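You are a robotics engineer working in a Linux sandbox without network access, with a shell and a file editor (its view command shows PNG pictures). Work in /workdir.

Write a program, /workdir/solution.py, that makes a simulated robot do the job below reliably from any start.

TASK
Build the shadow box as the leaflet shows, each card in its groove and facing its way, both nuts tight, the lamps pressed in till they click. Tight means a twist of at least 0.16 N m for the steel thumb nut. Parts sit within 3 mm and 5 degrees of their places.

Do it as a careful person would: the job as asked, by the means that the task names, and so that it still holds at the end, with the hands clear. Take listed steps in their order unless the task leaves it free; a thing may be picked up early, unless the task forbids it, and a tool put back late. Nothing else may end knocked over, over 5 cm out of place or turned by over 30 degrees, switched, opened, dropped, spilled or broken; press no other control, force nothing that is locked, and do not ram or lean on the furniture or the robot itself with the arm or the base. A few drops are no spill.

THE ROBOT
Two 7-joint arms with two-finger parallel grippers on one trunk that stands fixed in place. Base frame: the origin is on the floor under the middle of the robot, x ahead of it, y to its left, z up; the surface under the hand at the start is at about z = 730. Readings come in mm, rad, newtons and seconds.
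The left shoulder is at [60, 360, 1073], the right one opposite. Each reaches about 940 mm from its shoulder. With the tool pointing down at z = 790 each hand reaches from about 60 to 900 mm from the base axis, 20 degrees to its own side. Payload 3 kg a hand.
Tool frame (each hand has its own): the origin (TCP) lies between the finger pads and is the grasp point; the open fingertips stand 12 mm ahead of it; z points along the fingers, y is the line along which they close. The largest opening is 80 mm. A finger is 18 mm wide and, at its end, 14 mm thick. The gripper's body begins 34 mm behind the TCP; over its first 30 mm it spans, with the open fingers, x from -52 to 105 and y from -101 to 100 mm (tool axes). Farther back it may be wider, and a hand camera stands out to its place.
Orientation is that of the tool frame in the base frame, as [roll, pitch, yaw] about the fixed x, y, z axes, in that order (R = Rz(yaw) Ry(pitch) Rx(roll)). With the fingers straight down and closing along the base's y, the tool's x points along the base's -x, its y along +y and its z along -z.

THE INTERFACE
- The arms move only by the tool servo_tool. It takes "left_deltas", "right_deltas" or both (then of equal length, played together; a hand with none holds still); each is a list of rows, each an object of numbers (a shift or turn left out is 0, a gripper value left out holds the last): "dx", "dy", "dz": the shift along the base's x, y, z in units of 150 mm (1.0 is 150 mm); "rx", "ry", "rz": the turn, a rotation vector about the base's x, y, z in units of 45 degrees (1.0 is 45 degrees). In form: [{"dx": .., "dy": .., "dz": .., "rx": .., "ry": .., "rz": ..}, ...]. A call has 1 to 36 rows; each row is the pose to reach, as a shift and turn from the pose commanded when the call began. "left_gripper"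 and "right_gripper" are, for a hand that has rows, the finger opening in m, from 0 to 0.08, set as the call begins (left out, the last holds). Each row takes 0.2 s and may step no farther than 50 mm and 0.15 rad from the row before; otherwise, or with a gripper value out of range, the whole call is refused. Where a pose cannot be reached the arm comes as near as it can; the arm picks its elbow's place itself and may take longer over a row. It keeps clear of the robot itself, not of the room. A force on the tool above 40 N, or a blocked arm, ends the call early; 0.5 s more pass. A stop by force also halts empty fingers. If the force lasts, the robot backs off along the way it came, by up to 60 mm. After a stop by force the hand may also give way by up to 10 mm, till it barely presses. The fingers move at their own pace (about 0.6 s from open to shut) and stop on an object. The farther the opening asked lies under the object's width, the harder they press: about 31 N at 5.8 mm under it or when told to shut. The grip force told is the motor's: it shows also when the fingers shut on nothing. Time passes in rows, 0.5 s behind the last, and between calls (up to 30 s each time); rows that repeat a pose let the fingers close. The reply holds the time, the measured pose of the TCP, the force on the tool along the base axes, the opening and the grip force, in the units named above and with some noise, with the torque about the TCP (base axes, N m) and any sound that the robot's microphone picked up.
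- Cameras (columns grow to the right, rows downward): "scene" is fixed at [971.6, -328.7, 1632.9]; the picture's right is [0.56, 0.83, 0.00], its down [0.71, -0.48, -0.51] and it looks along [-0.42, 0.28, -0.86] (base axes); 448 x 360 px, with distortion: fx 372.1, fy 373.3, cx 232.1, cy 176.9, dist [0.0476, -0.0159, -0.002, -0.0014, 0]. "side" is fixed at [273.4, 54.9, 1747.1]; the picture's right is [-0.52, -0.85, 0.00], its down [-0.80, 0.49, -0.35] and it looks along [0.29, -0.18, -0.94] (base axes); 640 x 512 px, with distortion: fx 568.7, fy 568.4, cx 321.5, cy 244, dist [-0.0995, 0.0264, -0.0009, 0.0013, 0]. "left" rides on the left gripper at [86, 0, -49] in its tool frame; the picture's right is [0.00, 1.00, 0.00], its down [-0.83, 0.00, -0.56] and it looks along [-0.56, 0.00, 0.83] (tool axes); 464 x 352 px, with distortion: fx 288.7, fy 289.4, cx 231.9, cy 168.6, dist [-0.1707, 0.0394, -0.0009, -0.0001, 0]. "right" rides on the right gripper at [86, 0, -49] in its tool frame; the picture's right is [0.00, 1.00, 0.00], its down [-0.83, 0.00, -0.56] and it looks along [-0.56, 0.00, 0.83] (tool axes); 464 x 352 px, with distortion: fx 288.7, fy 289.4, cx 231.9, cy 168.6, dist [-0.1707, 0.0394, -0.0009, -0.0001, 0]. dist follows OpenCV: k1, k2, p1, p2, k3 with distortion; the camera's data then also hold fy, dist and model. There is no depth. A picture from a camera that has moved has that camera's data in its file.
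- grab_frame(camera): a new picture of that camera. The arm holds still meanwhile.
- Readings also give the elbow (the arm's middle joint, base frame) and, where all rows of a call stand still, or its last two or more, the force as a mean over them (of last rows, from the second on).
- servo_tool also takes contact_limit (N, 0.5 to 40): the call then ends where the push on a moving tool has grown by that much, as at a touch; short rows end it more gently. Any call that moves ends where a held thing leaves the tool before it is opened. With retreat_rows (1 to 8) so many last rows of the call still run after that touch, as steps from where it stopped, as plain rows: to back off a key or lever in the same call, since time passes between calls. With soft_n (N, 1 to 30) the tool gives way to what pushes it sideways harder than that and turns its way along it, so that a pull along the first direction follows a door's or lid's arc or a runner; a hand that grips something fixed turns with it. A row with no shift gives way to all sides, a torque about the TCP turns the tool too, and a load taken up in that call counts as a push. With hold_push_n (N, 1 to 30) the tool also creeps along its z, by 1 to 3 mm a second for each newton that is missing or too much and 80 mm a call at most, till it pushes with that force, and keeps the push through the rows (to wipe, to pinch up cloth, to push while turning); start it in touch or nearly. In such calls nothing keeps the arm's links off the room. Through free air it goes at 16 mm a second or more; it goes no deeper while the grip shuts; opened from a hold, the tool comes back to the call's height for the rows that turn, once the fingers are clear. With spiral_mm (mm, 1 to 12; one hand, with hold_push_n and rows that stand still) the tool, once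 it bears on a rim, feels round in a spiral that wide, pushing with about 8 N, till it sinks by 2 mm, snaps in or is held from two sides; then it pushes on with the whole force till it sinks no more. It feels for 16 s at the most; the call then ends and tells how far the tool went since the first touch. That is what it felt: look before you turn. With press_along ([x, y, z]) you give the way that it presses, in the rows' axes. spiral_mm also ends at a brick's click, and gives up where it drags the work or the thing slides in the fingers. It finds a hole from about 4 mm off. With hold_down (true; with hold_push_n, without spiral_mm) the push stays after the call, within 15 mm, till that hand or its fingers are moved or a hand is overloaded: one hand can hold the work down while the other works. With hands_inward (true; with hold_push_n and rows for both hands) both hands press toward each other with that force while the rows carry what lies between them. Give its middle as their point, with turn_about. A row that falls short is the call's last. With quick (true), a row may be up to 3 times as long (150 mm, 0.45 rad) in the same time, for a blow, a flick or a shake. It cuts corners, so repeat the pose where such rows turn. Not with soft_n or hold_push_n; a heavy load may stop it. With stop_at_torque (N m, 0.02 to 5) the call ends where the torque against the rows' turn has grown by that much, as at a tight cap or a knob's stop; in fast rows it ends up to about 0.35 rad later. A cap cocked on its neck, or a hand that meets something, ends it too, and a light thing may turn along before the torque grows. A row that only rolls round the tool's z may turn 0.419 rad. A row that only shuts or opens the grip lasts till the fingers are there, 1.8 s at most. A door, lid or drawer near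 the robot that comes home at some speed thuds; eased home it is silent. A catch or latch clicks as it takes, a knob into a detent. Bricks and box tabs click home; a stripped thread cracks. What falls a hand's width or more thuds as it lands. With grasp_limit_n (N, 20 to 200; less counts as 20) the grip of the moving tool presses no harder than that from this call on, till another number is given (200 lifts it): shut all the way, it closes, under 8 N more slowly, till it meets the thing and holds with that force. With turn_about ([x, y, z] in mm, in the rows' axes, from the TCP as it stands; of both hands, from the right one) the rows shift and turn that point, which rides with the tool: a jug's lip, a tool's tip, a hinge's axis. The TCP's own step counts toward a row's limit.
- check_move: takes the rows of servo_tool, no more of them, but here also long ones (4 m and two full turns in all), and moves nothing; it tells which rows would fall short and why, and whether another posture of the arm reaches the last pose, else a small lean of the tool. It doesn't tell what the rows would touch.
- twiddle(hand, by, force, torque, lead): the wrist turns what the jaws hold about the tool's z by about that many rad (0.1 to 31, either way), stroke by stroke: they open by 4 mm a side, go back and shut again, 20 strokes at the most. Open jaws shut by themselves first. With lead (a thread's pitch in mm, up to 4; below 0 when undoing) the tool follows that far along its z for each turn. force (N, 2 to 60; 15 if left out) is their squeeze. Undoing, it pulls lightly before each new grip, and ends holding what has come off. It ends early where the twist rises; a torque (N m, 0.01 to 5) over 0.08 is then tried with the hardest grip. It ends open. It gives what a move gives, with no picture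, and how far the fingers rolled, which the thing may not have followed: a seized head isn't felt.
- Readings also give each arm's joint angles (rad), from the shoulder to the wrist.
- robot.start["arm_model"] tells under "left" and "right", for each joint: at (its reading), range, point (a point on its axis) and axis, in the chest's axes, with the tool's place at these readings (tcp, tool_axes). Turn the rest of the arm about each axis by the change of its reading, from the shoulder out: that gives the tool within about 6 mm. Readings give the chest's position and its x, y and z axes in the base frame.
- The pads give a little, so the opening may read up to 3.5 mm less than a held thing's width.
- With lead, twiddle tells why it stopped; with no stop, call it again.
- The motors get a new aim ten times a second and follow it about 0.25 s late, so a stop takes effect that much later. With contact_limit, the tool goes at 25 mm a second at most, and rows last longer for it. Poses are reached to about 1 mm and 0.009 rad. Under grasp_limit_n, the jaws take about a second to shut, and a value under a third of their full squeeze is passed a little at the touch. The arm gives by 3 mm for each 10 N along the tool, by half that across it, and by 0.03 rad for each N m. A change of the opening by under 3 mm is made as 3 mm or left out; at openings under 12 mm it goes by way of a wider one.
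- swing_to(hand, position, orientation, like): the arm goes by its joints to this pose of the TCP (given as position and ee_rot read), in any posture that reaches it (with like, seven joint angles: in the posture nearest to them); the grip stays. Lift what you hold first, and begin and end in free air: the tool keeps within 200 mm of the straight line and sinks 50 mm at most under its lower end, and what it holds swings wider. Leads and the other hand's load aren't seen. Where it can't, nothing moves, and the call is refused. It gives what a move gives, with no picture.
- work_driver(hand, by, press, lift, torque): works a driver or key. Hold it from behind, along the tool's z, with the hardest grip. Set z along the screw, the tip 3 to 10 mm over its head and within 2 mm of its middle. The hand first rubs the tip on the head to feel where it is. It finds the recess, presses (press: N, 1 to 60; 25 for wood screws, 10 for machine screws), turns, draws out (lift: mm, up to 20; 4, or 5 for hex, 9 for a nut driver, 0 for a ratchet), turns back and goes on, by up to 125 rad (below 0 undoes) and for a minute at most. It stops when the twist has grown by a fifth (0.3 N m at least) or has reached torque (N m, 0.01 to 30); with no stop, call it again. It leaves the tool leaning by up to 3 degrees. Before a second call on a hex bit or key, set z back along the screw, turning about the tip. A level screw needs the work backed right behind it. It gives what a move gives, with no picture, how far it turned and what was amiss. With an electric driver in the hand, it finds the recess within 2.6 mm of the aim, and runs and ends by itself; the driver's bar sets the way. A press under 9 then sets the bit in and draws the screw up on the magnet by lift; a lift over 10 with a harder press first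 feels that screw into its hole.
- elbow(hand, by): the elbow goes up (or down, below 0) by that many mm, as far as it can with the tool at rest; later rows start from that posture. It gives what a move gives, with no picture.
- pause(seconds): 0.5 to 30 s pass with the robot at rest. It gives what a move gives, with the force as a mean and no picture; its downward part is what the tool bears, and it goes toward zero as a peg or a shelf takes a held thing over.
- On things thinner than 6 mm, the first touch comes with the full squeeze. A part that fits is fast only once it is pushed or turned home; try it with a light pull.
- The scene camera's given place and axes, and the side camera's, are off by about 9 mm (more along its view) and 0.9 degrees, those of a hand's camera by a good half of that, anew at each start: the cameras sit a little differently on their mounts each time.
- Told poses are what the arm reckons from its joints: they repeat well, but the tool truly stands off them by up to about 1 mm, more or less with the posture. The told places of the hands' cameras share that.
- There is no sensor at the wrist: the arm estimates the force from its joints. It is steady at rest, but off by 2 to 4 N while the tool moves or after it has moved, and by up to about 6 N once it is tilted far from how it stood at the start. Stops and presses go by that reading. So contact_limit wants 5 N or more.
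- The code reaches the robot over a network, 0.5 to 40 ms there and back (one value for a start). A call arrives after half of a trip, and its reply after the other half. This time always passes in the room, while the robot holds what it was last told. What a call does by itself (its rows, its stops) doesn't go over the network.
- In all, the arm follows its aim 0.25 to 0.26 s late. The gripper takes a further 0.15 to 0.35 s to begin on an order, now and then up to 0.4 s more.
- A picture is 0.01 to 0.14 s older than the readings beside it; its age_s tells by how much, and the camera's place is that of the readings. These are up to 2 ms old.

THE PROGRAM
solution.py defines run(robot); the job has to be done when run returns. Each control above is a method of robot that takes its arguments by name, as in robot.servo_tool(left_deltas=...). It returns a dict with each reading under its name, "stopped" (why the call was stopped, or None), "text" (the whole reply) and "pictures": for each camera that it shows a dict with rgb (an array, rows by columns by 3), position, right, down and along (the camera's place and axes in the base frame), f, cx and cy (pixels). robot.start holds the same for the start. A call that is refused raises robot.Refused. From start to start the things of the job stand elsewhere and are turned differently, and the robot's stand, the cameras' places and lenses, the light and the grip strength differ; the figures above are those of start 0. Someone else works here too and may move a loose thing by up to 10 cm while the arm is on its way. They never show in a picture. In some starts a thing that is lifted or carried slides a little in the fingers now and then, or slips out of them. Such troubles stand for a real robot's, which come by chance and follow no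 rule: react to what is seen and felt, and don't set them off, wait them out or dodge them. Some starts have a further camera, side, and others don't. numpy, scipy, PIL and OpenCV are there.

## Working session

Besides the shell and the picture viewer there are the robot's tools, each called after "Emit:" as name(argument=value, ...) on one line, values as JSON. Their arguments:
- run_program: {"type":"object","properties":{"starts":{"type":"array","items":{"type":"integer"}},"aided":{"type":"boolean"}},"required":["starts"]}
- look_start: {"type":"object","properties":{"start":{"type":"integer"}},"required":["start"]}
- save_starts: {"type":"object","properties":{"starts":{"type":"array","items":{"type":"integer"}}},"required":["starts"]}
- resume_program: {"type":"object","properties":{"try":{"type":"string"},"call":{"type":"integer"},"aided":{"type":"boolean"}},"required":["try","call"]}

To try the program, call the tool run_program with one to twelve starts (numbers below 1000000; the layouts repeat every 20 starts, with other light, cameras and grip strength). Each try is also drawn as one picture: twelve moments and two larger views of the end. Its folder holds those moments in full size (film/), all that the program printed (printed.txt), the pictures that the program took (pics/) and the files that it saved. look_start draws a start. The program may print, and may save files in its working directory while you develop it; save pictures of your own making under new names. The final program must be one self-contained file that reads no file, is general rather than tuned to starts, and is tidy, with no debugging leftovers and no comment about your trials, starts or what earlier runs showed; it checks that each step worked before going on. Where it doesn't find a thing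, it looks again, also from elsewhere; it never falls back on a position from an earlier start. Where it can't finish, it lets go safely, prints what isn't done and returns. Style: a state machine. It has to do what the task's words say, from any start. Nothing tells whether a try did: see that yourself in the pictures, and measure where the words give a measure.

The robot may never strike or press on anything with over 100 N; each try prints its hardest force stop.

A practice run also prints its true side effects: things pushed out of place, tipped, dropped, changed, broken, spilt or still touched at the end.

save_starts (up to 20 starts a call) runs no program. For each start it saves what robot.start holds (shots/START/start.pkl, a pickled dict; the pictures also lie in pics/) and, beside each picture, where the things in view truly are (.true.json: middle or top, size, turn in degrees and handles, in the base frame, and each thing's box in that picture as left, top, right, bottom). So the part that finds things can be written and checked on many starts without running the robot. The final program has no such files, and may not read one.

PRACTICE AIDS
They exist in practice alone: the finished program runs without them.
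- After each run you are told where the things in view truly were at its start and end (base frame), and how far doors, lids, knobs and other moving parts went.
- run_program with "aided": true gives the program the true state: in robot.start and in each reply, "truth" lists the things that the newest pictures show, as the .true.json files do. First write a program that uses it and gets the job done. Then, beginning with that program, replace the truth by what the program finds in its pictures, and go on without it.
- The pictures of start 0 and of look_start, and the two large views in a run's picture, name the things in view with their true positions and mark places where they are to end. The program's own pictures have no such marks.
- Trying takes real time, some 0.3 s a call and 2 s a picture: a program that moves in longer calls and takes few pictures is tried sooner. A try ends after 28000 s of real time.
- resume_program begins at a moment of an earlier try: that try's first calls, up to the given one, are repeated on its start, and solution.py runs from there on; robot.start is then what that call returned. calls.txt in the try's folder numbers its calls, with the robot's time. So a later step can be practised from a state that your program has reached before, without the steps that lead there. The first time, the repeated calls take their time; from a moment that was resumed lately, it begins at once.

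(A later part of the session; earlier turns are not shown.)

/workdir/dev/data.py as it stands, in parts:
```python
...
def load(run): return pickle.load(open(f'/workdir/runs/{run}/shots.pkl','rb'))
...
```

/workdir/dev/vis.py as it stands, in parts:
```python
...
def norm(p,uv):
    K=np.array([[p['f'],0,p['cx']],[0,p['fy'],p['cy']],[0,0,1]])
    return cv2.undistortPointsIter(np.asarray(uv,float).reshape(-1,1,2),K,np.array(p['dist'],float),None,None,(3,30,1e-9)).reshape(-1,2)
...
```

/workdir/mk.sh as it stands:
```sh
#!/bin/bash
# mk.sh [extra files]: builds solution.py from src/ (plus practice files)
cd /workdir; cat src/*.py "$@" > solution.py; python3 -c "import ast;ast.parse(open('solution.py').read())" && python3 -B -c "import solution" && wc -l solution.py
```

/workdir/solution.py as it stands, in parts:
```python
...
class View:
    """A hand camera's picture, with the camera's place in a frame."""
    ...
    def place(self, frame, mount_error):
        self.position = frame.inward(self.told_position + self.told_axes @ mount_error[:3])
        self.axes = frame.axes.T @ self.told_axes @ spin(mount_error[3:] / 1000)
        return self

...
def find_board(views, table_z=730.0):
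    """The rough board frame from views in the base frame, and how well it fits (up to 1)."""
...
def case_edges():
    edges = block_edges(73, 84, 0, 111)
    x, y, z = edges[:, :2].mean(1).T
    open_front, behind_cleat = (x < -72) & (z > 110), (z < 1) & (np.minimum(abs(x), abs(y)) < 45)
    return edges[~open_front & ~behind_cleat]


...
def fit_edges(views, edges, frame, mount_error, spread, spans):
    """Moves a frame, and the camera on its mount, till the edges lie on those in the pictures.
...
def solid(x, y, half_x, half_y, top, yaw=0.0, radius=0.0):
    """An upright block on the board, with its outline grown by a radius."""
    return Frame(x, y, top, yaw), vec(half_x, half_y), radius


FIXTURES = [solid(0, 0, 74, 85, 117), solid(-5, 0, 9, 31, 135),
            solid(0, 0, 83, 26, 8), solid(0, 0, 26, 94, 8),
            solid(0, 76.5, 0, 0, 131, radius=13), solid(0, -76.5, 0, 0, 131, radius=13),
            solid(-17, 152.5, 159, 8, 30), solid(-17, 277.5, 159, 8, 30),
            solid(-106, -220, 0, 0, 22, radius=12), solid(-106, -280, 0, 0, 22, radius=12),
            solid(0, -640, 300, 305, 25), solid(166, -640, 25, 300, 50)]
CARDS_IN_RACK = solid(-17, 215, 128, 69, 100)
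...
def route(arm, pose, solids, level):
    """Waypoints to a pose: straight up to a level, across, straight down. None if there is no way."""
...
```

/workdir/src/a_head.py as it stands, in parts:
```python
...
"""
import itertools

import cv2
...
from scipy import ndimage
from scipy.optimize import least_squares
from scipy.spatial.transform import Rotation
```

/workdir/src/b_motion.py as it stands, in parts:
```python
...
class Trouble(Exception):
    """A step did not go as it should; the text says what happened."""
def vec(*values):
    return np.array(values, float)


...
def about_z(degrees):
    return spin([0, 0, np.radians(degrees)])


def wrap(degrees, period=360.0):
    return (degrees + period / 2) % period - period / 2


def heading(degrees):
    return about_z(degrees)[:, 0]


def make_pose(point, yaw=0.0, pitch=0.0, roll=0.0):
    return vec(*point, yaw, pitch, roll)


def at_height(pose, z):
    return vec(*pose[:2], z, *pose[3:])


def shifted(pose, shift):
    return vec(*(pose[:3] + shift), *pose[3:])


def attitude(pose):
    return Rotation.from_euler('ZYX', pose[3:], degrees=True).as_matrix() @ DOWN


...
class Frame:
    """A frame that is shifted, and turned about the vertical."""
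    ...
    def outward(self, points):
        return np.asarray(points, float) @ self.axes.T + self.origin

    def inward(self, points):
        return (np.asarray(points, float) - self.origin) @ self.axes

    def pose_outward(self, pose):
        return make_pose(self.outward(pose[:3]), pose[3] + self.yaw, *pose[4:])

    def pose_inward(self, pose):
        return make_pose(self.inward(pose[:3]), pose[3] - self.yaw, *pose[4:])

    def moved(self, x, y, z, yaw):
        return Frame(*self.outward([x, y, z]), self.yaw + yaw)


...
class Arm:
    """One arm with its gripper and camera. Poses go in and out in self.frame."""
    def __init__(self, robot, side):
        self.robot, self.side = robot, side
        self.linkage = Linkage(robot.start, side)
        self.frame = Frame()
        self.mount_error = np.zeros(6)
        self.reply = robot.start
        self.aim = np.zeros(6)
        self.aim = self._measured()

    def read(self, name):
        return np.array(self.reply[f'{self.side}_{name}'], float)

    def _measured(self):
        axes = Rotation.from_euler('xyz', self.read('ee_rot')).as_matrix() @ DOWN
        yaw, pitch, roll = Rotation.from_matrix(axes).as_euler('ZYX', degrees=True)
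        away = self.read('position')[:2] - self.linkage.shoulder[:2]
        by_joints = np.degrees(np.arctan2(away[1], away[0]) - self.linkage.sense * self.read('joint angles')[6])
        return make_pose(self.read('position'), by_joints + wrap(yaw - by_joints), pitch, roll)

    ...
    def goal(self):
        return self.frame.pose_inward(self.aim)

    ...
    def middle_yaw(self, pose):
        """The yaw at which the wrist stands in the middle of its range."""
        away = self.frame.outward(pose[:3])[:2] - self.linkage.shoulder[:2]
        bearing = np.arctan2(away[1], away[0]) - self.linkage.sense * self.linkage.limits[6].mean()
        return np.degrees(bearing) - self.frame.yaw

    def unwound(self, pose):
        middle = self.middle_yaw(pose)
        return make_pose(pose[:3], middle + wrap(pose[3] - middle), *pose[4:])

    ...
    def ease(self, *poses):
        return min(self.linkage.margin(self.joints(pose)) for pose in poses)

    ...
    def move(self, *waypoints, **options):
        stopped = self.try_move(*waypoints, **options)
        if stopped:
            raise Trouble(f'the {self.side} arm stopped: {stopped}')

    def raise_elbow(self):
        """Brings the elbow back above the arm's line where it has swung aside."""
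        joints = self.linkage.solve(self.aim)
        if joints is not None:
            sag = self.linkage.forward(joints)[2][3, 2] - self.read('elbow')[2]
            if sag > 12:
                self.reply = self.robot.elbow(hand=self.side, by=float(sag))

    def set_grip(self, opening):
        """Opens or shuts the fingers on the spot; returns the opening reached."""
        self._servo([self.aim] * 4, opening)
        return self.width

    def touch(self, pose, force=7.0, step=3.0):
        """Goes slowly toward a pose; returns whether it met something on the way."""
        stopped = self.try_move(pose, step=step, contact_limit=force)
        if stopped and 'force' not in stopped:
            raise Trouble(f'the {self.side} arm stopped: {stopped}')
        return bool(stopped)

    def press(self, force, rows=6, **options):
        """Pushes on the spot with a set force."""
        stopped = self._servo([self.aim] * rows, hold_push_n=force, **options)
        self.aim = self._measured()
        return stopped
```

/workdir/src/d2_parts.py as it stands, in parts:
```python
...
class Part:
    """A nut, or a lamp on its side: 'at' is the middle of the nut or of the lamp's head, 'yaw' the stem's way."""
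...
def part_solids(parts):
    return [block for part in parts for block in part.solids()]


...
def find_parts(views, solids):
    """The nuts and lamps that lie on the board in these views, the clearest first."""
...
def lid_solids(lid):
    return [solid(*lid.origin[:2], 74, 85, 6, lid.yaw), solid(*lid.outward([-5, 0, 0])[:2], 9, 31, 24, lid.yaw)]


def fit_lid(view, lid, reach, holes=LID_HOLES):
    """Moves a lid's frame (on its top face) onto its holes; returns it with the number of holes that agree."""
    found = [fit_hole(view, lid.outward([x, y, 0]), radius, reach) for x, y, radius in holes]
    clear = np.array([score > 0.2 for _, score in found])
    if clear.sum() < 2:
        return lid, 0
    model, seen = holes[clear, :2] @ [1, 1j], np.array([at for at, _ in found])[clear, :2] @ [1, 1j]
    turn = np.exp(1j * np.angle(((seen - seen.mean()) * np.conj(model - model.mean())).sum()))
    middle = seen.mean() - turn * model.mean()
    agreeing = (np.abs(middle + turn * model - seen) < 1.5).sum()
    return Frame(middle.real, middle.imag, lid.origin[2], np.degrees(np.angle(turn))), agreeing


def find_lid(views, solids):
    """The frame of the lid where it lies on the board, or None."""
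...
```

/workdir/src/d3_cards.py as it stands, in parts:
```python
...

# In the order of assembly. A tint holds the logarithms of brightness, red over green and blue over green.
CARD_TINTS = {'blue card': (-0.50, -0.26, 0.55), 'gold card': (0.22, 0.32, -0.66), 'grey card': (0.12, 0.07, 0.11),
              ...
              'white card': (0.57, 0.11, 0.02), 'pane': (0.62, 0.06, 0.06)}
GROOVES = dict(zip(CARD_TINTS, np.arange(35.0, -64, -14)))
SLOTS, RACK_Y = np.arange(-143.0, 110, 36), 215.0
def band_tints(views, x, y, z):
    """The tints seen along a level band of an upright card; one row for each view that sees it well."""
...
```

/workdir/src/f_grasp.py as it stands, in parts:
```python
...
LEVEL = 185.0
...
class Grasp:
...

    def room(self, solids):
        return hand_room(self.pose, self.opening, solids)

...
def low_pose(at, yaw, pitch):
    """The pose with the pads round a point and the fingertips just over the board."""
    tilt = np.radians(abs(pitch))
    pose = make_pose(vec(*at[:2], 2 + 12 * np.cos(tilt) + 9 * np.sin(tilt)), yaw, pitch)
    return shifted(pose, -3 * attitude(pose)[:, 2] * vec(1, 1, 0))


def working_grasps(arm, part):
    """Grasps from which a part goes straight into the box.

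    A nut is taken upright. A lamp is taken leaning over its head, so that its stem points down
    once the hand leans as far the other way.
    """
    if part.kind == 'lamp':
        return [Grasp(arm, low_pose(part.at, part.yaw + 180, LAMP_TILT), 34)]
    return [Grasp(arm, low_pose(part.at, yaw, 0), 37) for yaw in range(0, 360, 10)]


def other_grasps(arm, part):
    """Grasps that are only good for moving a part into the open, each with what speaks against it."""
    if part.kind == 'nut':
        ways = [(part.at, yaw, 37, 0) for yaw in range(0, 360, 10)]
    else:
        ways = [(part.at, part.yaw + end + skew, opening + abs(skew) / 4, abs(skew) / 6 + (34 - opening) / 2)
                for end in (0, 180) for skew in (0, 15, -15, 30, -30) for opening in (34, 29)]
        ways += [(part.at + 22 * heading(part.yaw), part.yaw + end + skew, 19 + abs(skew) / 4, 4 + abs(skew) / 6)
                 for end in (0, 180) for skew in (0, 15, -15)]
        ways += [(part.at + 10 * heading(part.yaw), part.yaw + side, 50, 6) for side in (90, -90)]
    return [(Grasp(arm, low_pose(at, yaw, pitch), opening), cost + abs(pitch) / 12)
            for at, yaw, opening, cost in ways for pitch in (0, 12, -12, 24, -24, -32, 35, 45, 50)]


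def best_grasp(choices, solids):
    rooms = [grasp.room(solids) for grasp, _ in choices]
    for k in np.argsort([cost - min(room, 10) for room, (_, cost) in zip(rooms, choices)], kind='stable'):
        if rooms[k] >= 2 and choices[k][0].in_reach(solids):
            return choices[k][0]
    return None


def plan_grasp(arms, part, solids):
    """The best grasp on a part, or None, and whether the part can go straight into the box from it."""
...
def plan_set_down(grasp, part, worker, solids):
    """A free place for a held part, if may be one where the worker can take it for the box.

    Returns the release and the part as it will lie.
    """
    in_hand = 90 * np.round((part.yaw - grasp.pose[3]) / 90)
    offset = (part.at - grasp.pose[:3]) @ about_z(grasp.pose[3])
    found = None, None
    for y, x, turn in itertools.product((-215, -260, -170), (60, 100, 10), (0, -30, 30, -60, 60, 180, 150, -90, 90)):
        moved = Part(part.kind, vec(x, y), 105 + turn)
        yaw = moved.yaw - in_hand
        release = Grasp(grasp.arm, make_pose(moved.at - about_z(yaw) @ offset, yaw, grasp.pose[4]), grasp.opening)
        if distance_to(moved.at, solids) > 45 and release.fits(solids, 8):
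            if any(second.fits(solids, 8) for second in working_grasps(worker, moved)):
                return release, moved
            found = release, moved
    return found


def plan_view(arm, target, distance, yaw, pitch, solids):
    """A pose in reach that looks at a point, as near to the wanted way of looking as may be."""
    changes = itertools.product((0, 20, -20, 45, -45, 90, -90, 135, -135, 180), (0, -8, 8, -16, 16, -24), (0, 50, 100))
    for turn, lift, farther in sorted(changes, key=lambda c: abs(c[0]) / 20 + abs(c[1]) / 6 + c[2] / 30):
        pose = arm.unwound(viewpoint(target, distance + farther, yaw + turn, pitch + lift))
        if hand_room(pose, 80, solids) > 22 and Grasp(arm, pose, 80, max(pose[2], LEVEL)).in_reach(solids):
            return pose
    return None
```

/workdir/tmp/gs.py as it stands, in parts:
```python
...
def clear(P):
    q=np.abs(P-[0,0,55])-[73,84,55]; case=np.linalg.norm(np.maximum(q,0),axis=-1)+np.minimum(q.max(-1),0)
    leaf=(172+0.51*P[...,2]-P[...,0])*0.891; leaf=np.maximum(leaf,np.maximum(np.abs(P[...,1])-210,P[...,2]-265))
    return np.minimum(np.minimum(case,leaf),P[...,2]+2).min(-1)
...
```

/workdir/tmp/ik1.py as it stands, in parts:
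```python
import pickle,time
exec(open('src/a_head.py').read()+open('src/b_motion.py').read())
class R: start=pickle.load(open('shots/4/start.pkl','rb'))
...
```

```bash
cd /workdir && python3 - <<'E'
p='src/a_head.py'; s=open(p).read()
s=s.replace("import itertools\n","import collections\nimport itertools\n").replace("import least_squares","import least_squares, linear_sum_assignment")
open(p,'w').write(s)

p='src/d3_cards.py'; s=open(p).read()
a=s.index('# In the order'); b=s.index('GROOVES =')
s=s[:a]+'''# In the order of the leaflet, back groove first. A tint holds the logarithms of brightness, red over
# green and blue over green, less their means over the eight cards.
CARD_TINTS = {'blue card': (-0.52, -0.35, 0.64), 'gold card': (0.23, 0.34, -0.77), 'grey card': (0.19, 0.08, 0.11),
              'teal card': (-0.26, -1.05, 0.11), 'green card': (-0.35, -0.67, -0.31), 'red card': (-0.70, 1.46, 0.13),
              'white card': (0.60, 0.11, 0.01), 'pane': (0.82, 0.07, 0.08)}
'''+s[b:]
s+='''

def tint_gap(first, second):
    return np.linalg.norm((first - second) * vec(0.25, 1, 1), axis=-1)


def match_cards(views):
    """For each card, its slot in the rack and the tint it shows there; None where that is not clear."""
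    rows = [band_tints(views, x, RACK_Y, 93) for x in SLOTS]
    if not all(map(len, rows)):
        return None
    tints = np.array([row.mean(0) for row in rows])
    gaps = tint_gap(np.array(list(CARD_TINTS.values()))[:, None], tints - tints.mean(0))
    cards, slots = linear_sum_assignment(gaps ** 2)
    if gaps[cards, slots].max() > 0.6:
        return None
    return {name: (SLOTS[k], tints[k]) for name, k in zip(CARD_TINTS, slots)}
'''
open(p,'w').write(s)

p='src/d2_parts.py'; s=open(p).read()
s=s.replace('''    if clear.sum() < 2:
        return lid, 0
''','''    if not clear.any():
        return lid, 0
''')
s=s.replace('''    turn = np.exp(1j * np.angle(((seen - seen.mean()) * np.conj(model - model.mean())).sum()))
''','''    turn = np.exp(1j * np.angle(((seen - seen.mean()) * np.conj(model - model.mean())).sum() + np.exp(1j * np.radians(lid.yaw))))
''')
open(p,'w').write(s)

p='src/b_motion.py'; s=open(p).read()
s=s.replace('''        self.reply = robot.start
        self.aim = np.zeros(6)
        self.aim = self._measured()
''','''        self.reply = robot.start
        self.aim = self._measured()
''')
s+='''
    def twiddle(self, **options):
        """Turns what stands between the fingers; returns why it ended early, or None."""
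        self.reply = self.robot.twiddle(hand=self.side, **options)
        self.aim = self._measured()
        return self.reply['stopped']

    def picture(self):
        picture = self.robot.grab_frame(camera=self.side)['pictures'][self.side]
        return View(picture, self.width, self.frame, self.mount_error)
'''
open(p,'w').write(s)

p='src/f_grasp.py'; s=open(p).read()
a=s.index('LEVEL = '); b=s.index('    def room(')
s=s[:a]+'''LEVEL, CARD_LEVEL = 185.0, 236.0
LAMP_TILT = 45.0


class Grasp:
    """A way to take a thing: the arm, its pose, the thing's width, the opening beforehand and the level to carry at."""

    def __init__(self, arm, pose, width, opening, level=LEVEL):
        self.arm, self.pose, self.width, self.opening, self.level = arm, arm.unwound(pose), width, opening, level

    def at(self, pose):
        return Grasp(self.arm, pose, self.width, self.opening, self.level)

'''+s[b:]
s=s.replace("LAMP_TILT), 34)]","LAMP_TILT), 22, 34)]").replace("low_pose(part.at, yaw, 0), 37)","low_pose(part.at, yaw, 0), 25, 37)")
a=s.index("    if part.kind == 'nut':\n        ways"); b=s.index('def best_grasp')
s=s[:a]+'''    if part.kind == 'nut':
        ways = [(0, turn, 25, 37, 0) for turn in range(0, 360, 10)]
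    else:
        ways = [(10, turn, 40, 50, 6) for turn in (90, -90)]
        ways += [(along, end + skew, width, opening + abs(skew) / 4, cost + abs(skew) / 6)
                 for along, width, opening, cost in ((0, 22, 34, 0), (0, 22, 29, 2.5), (22, 9.5, 19, 4))
                 for end in (0, 180) for skew in (0, 15, -15, 30, -30)]
    return [(Grasp(arm, low_pose(part.at + along * heading(part.yaw), part.yaw + turn, pitch), width, opening),
             cost + abs(pitch) / 12)
            for along, turn, width, opening, cost in ways for pitch in (0, 12, -12, 24, -24, -32, 35, 45, 50)]


'''+s[b:]
s=s.replace("release = Grasp(grasp.arm, make_pose(moved.at - about_z(yaw) @ offset, yaw, grasp.pose[4]), grasp.opening)","release = grasp.at(make_pose(moved.at - about_z(yaw) @ offset, yaw, grasp.pose[4]))")
s=s.replace("Grasp(arm, pose, 80, max(pose[2], LEVEL))","Grasp(arm, pose, 0, 80, max(pose[2], LEVEL))")
s=s.replace('''def plan_view(''','''def card_grasp(arm, x):
    return Grasp(arm, vec(x, RACK_Y, 92, 90 if arm.side == 'right' else -90, 0, 0), 2, 20, CARD_LEVEL)


def lid_grasp(arm, lid, side):
    return Grasp(arm, lid.pose_outward(vec(-5, 0, 14, side, 0, 0)), 16, 36)


def plan_lamp_entry(grasp, part, socket, solids):
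    """The pose at which a held lamp stands upright with its stem 12 mm deep in a socket."""
    head = (part.at + vec(0, 0, 11) - grasp.pose[:3]) @ attitude(grasp.pose)
    choices = []
    for yaw in range(0, 360, 5):
        pose = make_pose(socket + vec(0, 0, 18), yaw, -LAMP_TILT)
        choices.append((grasp.at(shifted(pose, -attitude(pose) @ head)), abs(wrap(yaw - 115)) / 30))
    return best_grasp(choices, solids)


def plan_view(''')
open(p,'w').write(s)
E
cat > src/g_job.py <<'E'


# ---------------------------------------------------------------- the job

STUDS = {'right nut': (0, -76.5), 'left nut': (0, 76.5)}
SOCKETS = {'left lamp': (55.5, 35), 'right lamp': (55.5, -35)}
LID_TOP = 117.0

# Ways of looking: the point looked at, the distance, the yaw (for the right hand) and the pitch.
CASE_VIEWS = [((0, 0, 90), 235, yaw, pitch) for yaw, pitch in
              ((-60, 20), (-25, -8), (10, 25), (45, -5), (80, 22), (115, 0), (150, 20), (185, -5))]
CASE_VIEWS += [((122, 0, 10), 320, 90, 34), ((40, -130, 10), 320, 90, 34), ((-130, -30, 10), 320, 0, 34)]
RACK_VIEWS = [((-80, 215, 90), 230, 0, 10), ((60, 215, 90), 230, 0, 10), ((-17, 215, 100), 270, -90, 30)]
BOARD_VIEWS = [((122, 0, 10), 320, 90, 34), ((70, -200, 10), 320, 90, 34), ((-110, -210, 10), 320, 0, 34),
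               ((-130, 0, 10), 320, 0, 34), ((-20, 130, 10), 320, 0, 34)]


class Job:
    """The state machine. A state is a method that does one step, checks it and returns the next state."""

    def __init__(self, robot):
        self.robot = robot
        self.arms = self.right, self.left = Arm(robot, 'right'), Arm(robot, 'left')
        self.to_do = [*GROOVES, 'lid', *STUDS, *SOCKETS]
        self.cards, self.parts, self.lid, self.case = {}, [], None, Frame()
        self.at_work, self.held, self.part = None, None, None
        self.tries = collections.Counter()

    def run(self):
        state = self.find_case
        while state:
            try:
                self.count(state.__name__, 8)
                state = state()
            except (Trouble, self.robot.Refused) as trouble:
                print(f'{state.__name__}: {trouble}')
                state = self.recover(state)
        print('Not done: ' + ', '.join(self.to_do) if self.to_do else 'The shadow box is built.')

    def count(self, name, most):
        """Counts a try at something for the item in hand; returns how many came before it."""
        key = name, len(self.to_do)
        self.tries[key] += 1
        if self.tries[key] > most:
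            raise Trouble('tried too often')
        return self.tries[key] - 1

    def recover(self, state):
        """Puts back what is held, lifts the hand clear and chooses where to go on."""
        try:
            if self.held and self.holding():
                self.set_down(self.held)
            elif self.at_work:
                self.lift_clear()
        except (Trouble, self.robot.Refused) as trouble:
            print(f'putting back: {trouble}')
        key = 'setback', len(self.to_do)
        self.tries[key] += 1
        if self.tries[key] > 5 or state == self.finish:
            return None if state == self.finish else self.finish
        if state in (self.find_case, self.measure_left, self.read_rack, self.measure_right, self.check_card,
                     self.check_lid, self.read_sockets):
            return state
        return self.measure_case if self.to_do[0] in GROOVES and self.lid else self.survey

    # ------------------------------------------------------------ common moves

    def solids(self, without=None):
        solids = FIXTURES + part_solids(part for part in self.parts if part is not without)
        solids += [solid(*at, 0, 0, 138, radius=12) for name, at in SOCKETS.items() if name not in self.to_do]
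        if 'pane' in self.to_do:
            solids.append(CARDS_IN_RACK)
        if self.lid not in (None, without):
            solids += lid_solids(self.lid)
        return solids

    def go(self, arm, pose, grip=None):
        """Takes a hand over everything to a pose, with the other one out of the way."""
        if self.at_work not in (None, arm):
            self.park()
        self.at_work = arm
        way = route(arm, pose, self.solids(), self.held.level if self.held else LEVEL)
        if way is None:
            raise Trouble(f'no free way for the {arm.side} hand')
        arm.move(*way, grip=grip)
        arm.raise_elbow()

    def park(self):
        arm = self.at_work
        self.go(arm, arm.frame.pose_inward(arm.rest))
        self.at_work = None

    def look(self, arm, target, distance, yaw, pitch):
        pose = plan_view(arm, vec(*target), distance, yaw, pitch, self.solids())
        if pose is None:
            return []
        self.go(arm, pose, grip=80)
        return [arm.picture()]

    def look_round(self, arm, ways, turn=0):
        mirror = -1 if arm is self.left else 1
        return [view for target, distance, yaw, pitch in ways
                for view in self.look(arm, target, distance, mirror * yaw + turn, pitch)]

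    def holding(self):
        return max(0.6, self.held.width - 4.5) < self.held.arm.width < self.held.opening - 3

    def check_hold(self):
        if not self.holding():
            raise Trouble(f'the fingers stand {self.held.arm.width:.1f} mm apart on a thing of {self.held.width} mm')

    def take(self, grasp):
        arm = grasp.arm
        self.go(arm, shifted(grasp.pose, vec(0, 0, 30)), grip=grasp.opening)
        if arm.touch(grasp.pose, 8, 5):
            raise Trouble('the fingers met something on their way down')
        self.held = grasp
        arm.set_grip(0)
        self.check_hold()
        arm.move(shifted(grasp.pose, vec(0, 0, 30)), step=10)
        arm.move(at_height(grasp.pose, grasp.level))
        self.check_hold()

    def set_down(self, release):
        arm = release.arm
        self.go(arm, shifted(release.pose, vec(0, 0, 40)))
        arm.touch(release.pose, 8, 5)
        self.check_hold()
        self.lift_clear()

    def lift_clear(self, opening=None):
        """Lets go of what is held and goes straight up."""
        arm = self.at_work
        if self.held:
            arm.set_grip(opening or self.held.opening)
        self.held = None
        arm.move(at_height(arm.goal, max(arm.goal[2], LEVEL)))

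    def feel_top(self, at, expected):
        """The height of what stands at a point of the case, felt with shut fingers; None if there is nothing."""
        arm, pose = self.right, make_pose(self.case.outward([*at, expected + 12]))
        pose[3] = arm.middle_yaw(pose)
        self.go(arm, shifted(pose, vec(0, 0, 22)), grip=0)
        return arm.pose[2] - 12 if arm.touch(shifted(pose, vec(0, 0, -4)), 7, 2) else None

    # ------------------------------------------------------------ finding things

    def find_case(self):
        for arm in self.arms:
            arm.move(at_height(arm.goal, arm.rest[2]), arm.rest)
        views = []
        for pose in ((400, -60, 1130, 0, 0, 0), (450, -60, 1150, 0, 22, 0), (450, 200, 1150, 0, 12, 0),
                     (450, -200, 1150, 0, 12, 0)):
            self.left.move(vec(*pose))
            views.append(self.left.picture())
            frame, score = find_board(views)
            if len(views) > 1 and score > 0.6:
                self.left.frame = self.right.frame = frame
                self.at_work = self.left
                return self.measure_left
        raise Trouble('the case is not in sight')

    def calibrate(self, arm):
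        """Finds the case exactly, and with it how the hand's camera sits on its mount."""
        views = self.look_round(arm, CASE_VIEWS, 12 * self.count(arm.side, 4))
        rough, _ = find_board([view.place(Frame(), arm.mount_error) for view in views])
        frame, mount_error, share = calibrate(views, rough, arm.mount_error)
        if share < 0.7 or np.linalg.norm(frame.origin - arm.frame.origin) > 30:
            raise Trouble('the edges of the case are not clear')
        arm.frame, arm.mount_error = frame, mount_error

    def measure_left(self):
        self.calibrate(self.left)
        self.right.frame = self.left.frame
        return self.read_rack

    def read_rack(self):
        self.cards = match_cards(self.look_round(self.left, RACK_VIEWS, -20 * self.count('rack', 4)))
        if not self.cards:
            raise Trouble('the cards in the rack cannot be told apart')
        return self.measure_right

    def measure_right(self):
        self.calibrate(self.right)
        return self.survey

    def measure_case(self):
        """Finds where the case has got to between its cleats."""
        arm = self.at_work or self.right
        views = self.look_round(arm, CASE_VIEWS[2:7])
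        spread = vec(2, 2, 0.3, 1, 0, 0, 0, 0, 0, 0)
        frame, _, share = fit_edges(views, case_edges(), arm.frame, arm.mount_error, spread, (6, 3, 2, 2))
        if share < 0.6:
            raise Trouble('the edges of the case are not clear')
        self.case = Frame(*arm.frame.inward(frame.origin)[:2], 0, frame.yaw - arm.frame.yaw)
        return self.take_lid if self.to_do[0] == 'lid' else self.choose

    def survey(self):
        """Looks over the board for the lid and for the nuts and lamps that are still loose."""
        wanted = {kind: sum(name.endswith(kind) for name in self.to_do) for kind in ('nut', 'lamp')}
        self.parts, self.lid = [], None
        views = []
        for turn in (0, 70, -70):
            views += self.look_round(self.right, BOARD_VIEWS, turn)
            if 'lid' in self.to_do:
                self.lid = self.lid or find_lid(views, self.solids())
            found = find_parts(views, self.solids_on_board())
            self.parts = [part for kind, count in wanted.items() for part in [p for p in found if p.kind == kind][:count]]
            if len(self.parts) == sum(wanted.values()) and (self.lid or 'lid' not in self.to_do):
                break
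        return self.choose

    def solids_on_board(self):
        parts, self.parts = self.parts, []
        solids, self.parts = self.solids(), parts
        return solids

    def choose(self):
        if not self.to_do:
            return self.finish
        if self.to_do[0] in GROOVES:
            return self.take_card
        return self.measure_case if self.to_do[0] == 'lid' else self.take_part

    def done(self):
        print(f'{self.to_do.pop(0)} is in place')

    # ------------------------------------------------------------ cards

    def take_card(self):
        slot, _ = self.cards[self.to_do[0]]
        grasps = [card_grasp(arm, slot) for arm in self.arms]
        self.take(max(grasps, key=lambda grasp: min(grasp.arm.ease(grasp.pose, at_height(grasp.pose, CARD_LEVEL)), 0.3)
                      + 0.1 * (grasp.arm is self.at_work)))
        return self.insert_card

    def insert_card(self):
        arm = self.held.arm
        pose = self.case.pose_outward(vec(GROOVES[self.to_do[0]], 0, 125, *self.held.pose[3:]))
        self.go(arm, at_height(pose, 214))
        self.check_hold()
        if arm.touch(pose, 7, 5):
            raise Trouble('the card does not go into its groove')
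        self.check_hold()
        self.lift_clear(14)
        return self.check_card

    def check_card(self):
        name, arm = self.to_do[0], self.at_work
        x, y, _ = self.case.outward([GROOVES[name], 0, 0])
        views = self.look(arm, (x - 70, y, 110), 170, arm.goal[3], 26)
        bar, above = (band_tints(views, x, y, z) for z in (103, 119))
        print('   tint', bar, above, self.cards[name][1], tint_gap(bar, self.cards[name][1]), tint_gap(above, self.cards[name][1]))
        self.done()
        return self.choose

    # ------------------------------------------------------------ lid

    def take_lid(self):
        if self.lid is None:
            raise Trouble('the lid is not in sight')
        views = self.look(self.right, self.lid.origin, 230, 45, 34)
        lid, agreeing = fit_lid(views[0], self.lid, 5) if views else (None, 0)
        if agreeing < 3:
            raise Trouble('the lid is not where it was')
        self.lid = lid
        grasps = [lid_grasp(self.right, lid, side) for side in (90, -90)]
        grasp = best_grasp([(grasp, k) for k, grasp in enumerate(grasps)], self.solids(lid))
        if grasp is None:
            raise Trouble('there is no room to take the lid')
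        self.take(grasp)
        return self.place_lid

    def place_lid(self):
        arm = self.right
        pose = arm.unwound(self.case.pose_outward(vec(-5, 0, 127, self.held.pose[3] - self.lid.yaw, 0, 0)))
        self.go(arm, at_height(pose, 160))
        arm.touch(pose)
        if arm.pose[2] > 137:
            arm.press(10, spiral_mm=4)
            arm.touch(at_height(arm.goal, 127))
        self.check_hold()
        if arm.pose[2] > 138:
            raise Trouble('the lid does not go over the studs')
        self.lift_clear()
        self.lid = None
        return self.check_lid

    def check_lid(self):
        top = self.feel_top((-5, 0), LID_TOP + 18)
        print('   lid top', top)
        self.done()
        return self.read_sockets

    def read_sockets(self):
        """Takes the case's place from the open lamp holes in its lid."""
        holes = np.array([(*at, 5) for name, at in SOCKETS.items() if name in self.to_do])
        lid = self.case.moved(0, 0, LID_TOP, 0)
        views = self.look(self.right, lid.outward([50, 0, 0]), 170, 45 + 45 * self.count('sockets', 4), 34)
        lid, agreeing = fit_lid(views[0], lid, 5, holes) if views else (None, 0)
        if agreeing < len(holes):
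            raise Trouble('the lamp holes are not in sight')
        self.case = Frame(*lid.origin[:2], 0, lid.yaw)
        print('   case', self.case.origin, self.case.yaw)
        return self.choose

    # ------------------------------------------------------------ nuts and lamps

    def look_closely(self, part):
        views = self.look(self.right, part.at + vec(0, 0, 11), 190, self.right.goal[3], 34)
        near = [seen for seen in find_parts(views, self.solids_on_board()) if seen.kind == part.kind
                and np.linalg.norm(seen.at - part.at) < 20] if views else []
        if not near:
            raise Trouble(f'the {part.kind} is not where it was')
        part.at, part.yaw = near[0].at, near[0].yaw

    def take_part(self):
        kind = self.to_do[0].split()[1]
        wanted = [part for part in self.parts if part.kind == kind]
        in_the_way = [part for part in self.parts if part.kind != kind
                      and any(np.linalg.norm(part.at - other.at) < 130 for other in wanted)]
        for part in wanted + in_the_way:
            if plan_grasp(self.arms, part, self.solids(part))[0]:
                self.look_closely(part)
                grasp, working = plan_grasp(self.arms, part, self.solids(part))
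                if grasp:
                    self.part = part
                    self.parts.remove(part)
                    self.take(grasp)
                    if not working or part.kind != kind or grasp.arm is self.left:
                        return self.move_part
                    return self.start_nut if kind == 'nut' else self.insert_lamp
        raise Trouble(f'no {kind} can be taken')

    def move_part(self):
        release, part = plan_set_down(self.held, self.part, self.right, self.solids())
        if release is None:
            raise Trouble(f'there is no free place for the {self.part.kind}')
        self.set_down(release)
        self.parts.insert(0, part)
        return self.take_part

    def start_nut(self):
        arm, pose = self.right, make_pose(self.case.outward([*STUDS[self.to_do[0]], 134]))
        pose[3] = arm.middle_yaw(pose)
        self.go(arm, at_height(pose, 153))
        arm.touch(pose, 6, 2)
        print('   nut touch', arm.pose)
        arm.press(8, spiral_mm=4)
        print('   nut spiral', arm.pose, arm.reply['stopped'])
        self.check_hold()
        if arm.pose[2] > 141:
            raise Trouble('the nut does not go onto the stud')
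        arm.set_grip(36)
        self.held = None
        arm.move(at_height(arm.goal, 138), step=3)
        return self.tighten_nut

    def tighten_nut(self):
        arm = self.right
        for _ in range(6):
            stopped = arm.twiddle(by=31, force=15, torque=0.3, lead=1)
            print('   twiddle', arm.pose, stopped)
            if stopped:
                break
        if 'torque asked for' not in (stopped or ''):
            raise Trouble(f'the nut does not get tight: {stopped}')
        self.lift_clear()
        print('   nut top', self.feel_top(STUDS[self.to_do[0]], LID_TOP + 13))
        self.done()
        return self.read_sockets

    def insert_lamp(self):
        arm, socket = self.right, self.case.outward([*SOCKETS[self.to_do[0]], LID_TOP])
        entry = plan_lamp_entry(self.held, self.part, socket, self.solids())
        if entry is None:
            raise Trouble('there is no room to put the lamp in')
        self.go(arm, shifted(entry.pose, vec(0, 0, 22)))
        self.check_hold()
        arm.picture()
        met = arm.touch(entry.pose, 7, 2)
        print('   lamp touch', met, arm.pose, entry.pose, arm.read('contact_force'))
        if arm.pose[2] > entry.pose[2] + 6:
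            arm.press(8, spiral_mm=4, press_along=[0, 0, -1])
            print('   lamp spiral', arm.pose, arm.reply['stopped'])
        arm.picture()
        if arm.pose[2] > entry.pose[2] + 6:
            raise Trouble('the lamp does not go into its hole')
        self.lift_clear()
        return self.press_lamp

    def press_lamp(self):
        arm = self.right
        print('   lamp top', self.feel_top(SOCKETS[self.to_do[0]], LID_TOP + 20))
        arm.press(30, rows=15)
        print('   pressed', arm.pose, arm.read('contact_force'), arm.reply.get('heard'))
        self.lift_clear()
        self.done()
        return self.read_sockets if self.to_do else self.finish

    def finish(self):
        if self.at_work:
            self.lift_clear()
            self.park()
        return None


def run(robot):
    Job(robot).run()
E
python3 - <<'E'
p='/workdir/src/b_motion.py'; s=open(p).read()
s=s.replace('''        self.frame = Frame()
        self.mount_error''','''        self.rest = vec(450, 520 if side == 'left' else -520, 1100, 0, 0, 0)
        self.frame = Frame()
        self.mount_error''')
open(p,'w').write(s)
E
cat > dev/watch.py <<'E'
# logs every state, tags pictures, stores the job's state for resuming
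def _wrap(name):
    f=getattr(Job,name)
    def g(self):
        r=self.robot; r.tag=name+'_'+(self.to_do[0].replace(' ','') if self.to_do else '')
        r.states.append(dict(n=r.n,state=name,blob=_dump(self)))
        r.log.write(f"{r.n} t{r.last['clock']:.0f} {name} {self.to_do[:1]}\n"); r.log.flush()
        return f(self)
    g.__name__=name; setattr(Job,name,g)
def _dump(j):
    F=lambda f: None if f is None else [*f.origin.tolist(),float(f.yaw)]
    P=lambda p: None if p is None else [p.kind,p.at.tolist(),float(p.yaw)]
    h=j.held
    return dict(arms=[(F(a.frame),a.mount_error.tolist()) for a in j.arms],to_do=list(j.to_do),cards={k:(float(a),b.tolist()) for k,(a,b) in (j.cards or {}).items()},
        parts=[P(p) for p in j.parts],lid=F(j.lid),case=F(j.case),at=j.at_work and j.at_work.side,part=P(j.part),
        held=h and [h.arm.side,h.pose.tolist(),h.width,h.opening,h.level])
def _load(j,b):
    F=lambda f: None if f is None else Frame(*f)
    P=lambda p: None if p is None else Part(p[0],vec(*p[1]),p[2])
    for a,(f,e) in zip(j.arms,b['arms']): a.frame,a.mount_error=F(f),vec(*e)
    j.to_do=b['to_do']; j.cards={k:(a,vec(*t)) for k,(a,t) in b['cards'].items()}; j.parts=[P(p) for p in b['parts']]
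    j.lid,j.case,j.part=F(b['lid']),F(b['case']),P(b['part']); j.at_work=b['at'] and getattr(j,b['at'])
    h=b['held']; j.held=h and Grasp(getattr(j,h[0]),vec(*h[1]),*h[2:])
import inspect
for _n,_f in list(vars(Job).items()):
    if inspect.isfunction(_f) and list(inspect.signature(_f).parameters)==['self'] and _n not in('run','park','holding','check_hold','done','solids_on_board','choose'): _wrap(_n)
RESUME=None
def go(robot):
    robot.states=[]; robot.log=open('states.txt','w'); j=Job(robot)
    try:
        if RESUME:
            robot.n=RESUME['n']; _load(j,RESUME['blob']); j.find_case=getattr(j,RESUME['state'])
        j.run()
    finally: pickle.dump(robot.states,open('states.pkl','wb'))
E
cat > dev/res.py <<'E'
# res.py RUN N : builds solution.py that resumes at the state that began after call N
import sys,pickle,glob,os
run=glob.glob(f'/workdir/runs/{sys.argv[1]}*')[0]
s=[s for s in pickle.load(open(run+'/states.pkl','rb')) if s['n']==int(sys.argv[2])][-1]
if len(sys.argv)>3: s['state']=sys.argv[3]
open('/workdir/tmp/resume.py','w').write('RESUME='+repr(s).replace('np.float64','float')+'\n')
os.system('/workdir/mk.sh dev/spy.py dev/watch.py tmp/resume.py'); print(run,s['n'],s['state'],s['blob']['to_do'][:1])
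E
sed -i "s/j.find_case=getattr(j,RESUME\['state'\])/j.first=getattr(j,RESUME['state'])/" dev/watch.py
python3 - <<'E'
p='/workdir/src/g_job.py'; s=open(p).read()
s=s.replace('''    def run(self):
        state = self.find_case
''','''    def run(self, state):
''').replace("    Job(robot).run()","    job = Job(robot)\n    job.run(job.find_case)")
s=s.replace("                self.count(state.__name__, 8)\n","")
s=s.replace("    def take_part(self):\n","    def take_part(self):\n        self.count('take', 10)\n")
open(p,'w').write(s)
p='/workdir/dev/watch.py'; s=open(p).read()
s=s.replace("j=Job(robot)\n","j=Job(robot); j.first=j.find_case\n").replace("j.run()","j.run(j.first)")
open(p,'w').write(s)
E
./mk.sh dev/spy.py dev/watch.py
```

```text
1396 solution.py
```

Emit:
run_program(starts=[19], aided=true)

```text
start 19: the program ran to its end; ended at 999 s after 379 calls; force stops 0; side effects: none; picture: runs/014_start19/film.png
truly, at the start (base frame, mm): clear pane middle [625.0, 210.0, 789.0], turned -90.0 degrees; white scene card middle [517.0, 210.0, 789.0], turned -90.0 degrees; red scene card middle [445.0, 210.0, 789.0], turned -90.0 degrees; green scene card middle [661.0, 210.0, 789.0], turned -90.0 degrees; teal scene card middle [553.0, 210.0, 789.0], turned -90.0 degrees; grey scene card middle [481.0, 210.0, 789.0], turned -90.0 degrees; gold scene card middle [589.0, 210.0, 789.0], turned -90.0 degrees; blue scene card middle [697.0, 210.0, 789.0], turned -90.0 degrees; shadow box lid middle [648.0, -220.0, 751.0], turned -90.0 degrees; steel thumb nut middle [417.0, 23.0, 745.0], turned 139.0 degrees; push-in lamp middle [447.0, -170.0, 750.0], turned -118.0 degrees; steel thumb nut middle [446.0, -290.0, 745.0], turned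 123.0 degrees; push-in lamp middle [464.0, -56.0, 750.0], turned 65.0 degrees; shadow box case middle [588.0, -5.0, 803.0], turned -90.0 degrees; shadow box project board middle [677.0, -5.0, 749.0], turned -90.0 degrees; shadow box leaflet middle [856.0, -5.0, 872.0], turned -90.0 degrees
truly, at the end (base frame, mm): clear pane middle [526.0, -4.0, 799.0], turned -90.0 degrees; white scene card middle [539.0, -5.0, 799.0], turned -90.0 degrees; red scene card middle [554.0, -5.0, 799.0], turned -90.0 degrees; green scene card middle [568.0, -5.0, 799.0], turned -90.0 degrees; teal scene card middle [582.0, -5.0, 799.0], turned -90.0 degrees; grey scene card middle [595.0, -3.0, 799.0], turned -90.0 degrees; gold scene card middle [609.0, -4.0, 799.0], turned -90.0 degrees; blue scene card middle [624.0, -4.0, 799.0], turned -90.0 degrees; shadow box lid middle [589.0, -4.0, 862.0], turned -90.0 degrees; steel thumb nut middle [587.0, -81.0, 862.0], turned 153.0 degrees; push-in lamp middle [644.0, -40.0, 856.0], turned -77.0 degrees; steel thumb nut middle [588.0, 72.0, 862.0], turned 150.0 degrees; push-in lamp middle [644.0, 30.0, 856.0], turned -53.0 degrees; folded green t-shirt middle [568.0, -518.0, 744.0], turned -91.0 degrees; gift tray middle [567.0, -495.0, 742.0], turned -90.0 degrees
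1  0. ] [0.1] [0.6]
teal card is in place
   tint [[ 3.5 -0.7 -0.4]] [[ 3.7 -0.2 -0.1]] [ 3.4 -0.7 -0.4] [0.1] [0.6]
green card is in place
   tint [[3.4 1.4 0.1]] [[2.7 0.3 0.1]] [2.8 1.7 0.1] [0.3] [1.4]
red card is in place
   tint [[ 4.6  0.  -0.1]] [[ 2.4 -0.6 -0.1]] [ 4.5  0.  -0.1] [0.] [0.8]
white card is in place
   tint [[ 4.6 -0.  -0. ]] [[ 2.6  0.1 -0.2]] [ 4.6  0.  -0. ] [0.] [0.5]
pane is in place
take_lid: the right arm stopped: stopped in row 3 (right hand): the held thing left the tool; the commanded pose is now the measured one
take_lid: the right arm stopped: stopped in row 3 (right hand): the held thing left the tool; the commanded pose is now the measured one
take_lid: the fingers stand 0.0 mm apart on a thing of 16 mm
   lid top 135.46736582252151
lid is in place
   case [0.  0.7 0. ] -0.09977771189577882
   nut touch [  0.2 -75.  141.2  73.    0.5   0. ]
   nut spiral [ -2.  -79.1 137.   71.1   0.    0.1] stopped in row 6 (right hand): it sank and bears again, or is held from two sides; the commanded pose is now the measured one
   twiddle [  -1.9  -78.3  134.6 -109.4   -0.    -0. ] None
   twiddle [  -1.9  -78.   131.9 -110.7   -0.1   -0.8] None
   twiddle [ -2.1 -78.1 131.8  80.5  -0.2   0.4] the twist at the wrist rose to the torque asked for
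   nut top 130.46736582252151
right nut is in place
   case [-0.3 -0.5  0. ] -0.5549093934001693
   nut touch [  0.1  75.8 142.3  84.4   0.1  -0.1]
   nut spiral [ -1.9  75.4 137.1  84.5  -0.1   0. ] stopped in row 6 (right hand): it sank and bears again, or is held from two sides; the commanded pose is now the measured one
   twiddle [ -2.   75.2 134.3 -85.8  -0.4   0.4] None
   twiddle [ -1.5  75.  132.1 -86.   -0.2  -0.2] None
   twiddle [ -1.9  75.2 130.9  37.4  -0.2   0.2] the twist at the wrist rose to the torque asked for
   nut top 130.16736582252156
left nut is in place
   case [-0.3 -0.1  0. ] -0.60053246839858
   lamp touch False [ 57.6  28.5 137.2 114.7 -44.7   0.1] [ 58.   29.  137.1 115.  -45.    0. ] [ 0.9 -0.4  2.7]
   lamp top 138.66736582252156
HEARD 343 928.1 snap
   pressed [ 56.5  34.4 149.5  78.6   0.   -0.1] [-8.8 -4.4 29.6] snap
left lamp is in place
   case [0.2 0.6 0. ] -0.60053246839858
   lamp touch False [ 57.6 -40.6 136.3 114.7 -45.4  -0. ] [ 57.8 -40.3 137.1 115.  -45.    0. ] [ 0.3 -0.1  3. ]
   lamp top 138.76736582252158
HEARD 376 992.9 snap
   pressed [ 55.9 -34.8 149.2  73.8  -0.3  -0.3] [-7.7 -4.3 30. ] snap
right lamp is in place
The shadow box is built.
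```

```bash
cd /workdir && cat runs/014_start19/printed.txt | head -22; grep -n -A40 "measure_case" runs/014_start19/states.txt | head -60
```

```text
   tint [[ 3.4 -0.3  0.5]] [[ 3.2  0.2 -0.4]] [ 3.3 -0.4  0.5] [0.1] [1.]
blue card is in place
   tint [[ 4.1  0.3 -0.9]] [[ 2.8 -0.1  0.3]] [ 4.1  0.2 -0.7] [0.2] [1.2]
gold card is in place
   tint [[4.2 0.  0. ]] [[ 3.3 -0.  -0.3]] [4. 0. 0.] [0.1] [0.3]
grey card is in place
   tint [[ 3.5 -1.  -0. ]] [[ 1.7 -0.8  0.3]] [ 3.6 -1.1  0. ] [0.1] [0.6]
teal card is in place
   tint [[ 3.5 -0.7 -0.4]] [[ 3.7 -0.2 -0.1]] [ 3.4 -0.7 -0.4] [0.1] [0.6]
green card is in place
   tint [[3.4 1.4 0.1]] [[2.7 0.3 0.1]] [2.8 1.7 0.1] [0.3] [1.4]
red card is in place
   tint [[ 4.6  0.  -0.1]] [[ 2.4 -0.6 -0.1]] [ 4.5  0.  -0.1] [0.] [0.8]
white card is in place
   tint [[ 4.6 -0.  -0. ]] [[ 2.6  0.1 -0.2]] [ 4.6  0.  -0. ] [0.] [0.5]
pane is in place
take_lid: the right arm stopped: stopped in row 3 (right hand): the held thing left the tool; the commanded pose is now the measured one
take_lid: the right arm stopped: stopped in row 3 (right hand): the held thing left the tool; the commanded pose is now the measured one
take_lid: the fingers stand 0.0 mm apart on a thing of 16 mm
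   lid top 135.46736582252151
lid is in place
   case [0.  0.7 0. ] -0.09977771189577882
30:159 t285 measure_case ['lid']
31-170 t298 take_lid ['lid']
32-180 t318 survey ['lid']
33:190 t332 measure_case ['lid']
34-200 t345 take_lid ['lid']
35-209 t362 survey ['lid']
36:219 t374 measure_case ['lid']
37-229 t386 take_lid ['lid']
38-236 t400 survey ['lid']
39:246 t412 measure_case ['lid']
40-257 t425 take_lid ['lid']
41-264 t439 place_lid ['lid']
42-268 t447 check_lid ['lid']
43-270 t453 read_sockets ['right nut']
44-272 t455 take_part ['right nut']
45-279 t469 start_nut ['right nut']
46-284 t485 tighten_nut ['right nut']
47-290 t655 read_sockets ['left nut']
48-292 t657 take_part ['left nut']
49-299 t673 start_nut ['left nut']
50-304 t688 tighten_nut ['left nut']
51-310 t861 read_sockets ['left lamp']
52-312 t864 take_part ['left lamp']
53-320 t878 move_part ['left lamp']
54-324 t887 take_part ['left lamp']
55-332 t904 insert_lamp ['left lamp']
56-340 t918 press_lamp ['left lamp']
57-344 t929 read_sockets ['right lamp']
58-346 t931 take_part ['right lamp']
59-353 t944 move_part ['right lamp']
60-358 t957 take_part ['right lamp']
61-365 t968 insert_lamp ['right lamp']
62-373 t983 press_lamp ['right lamp']
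63-377 t994 finish []
```

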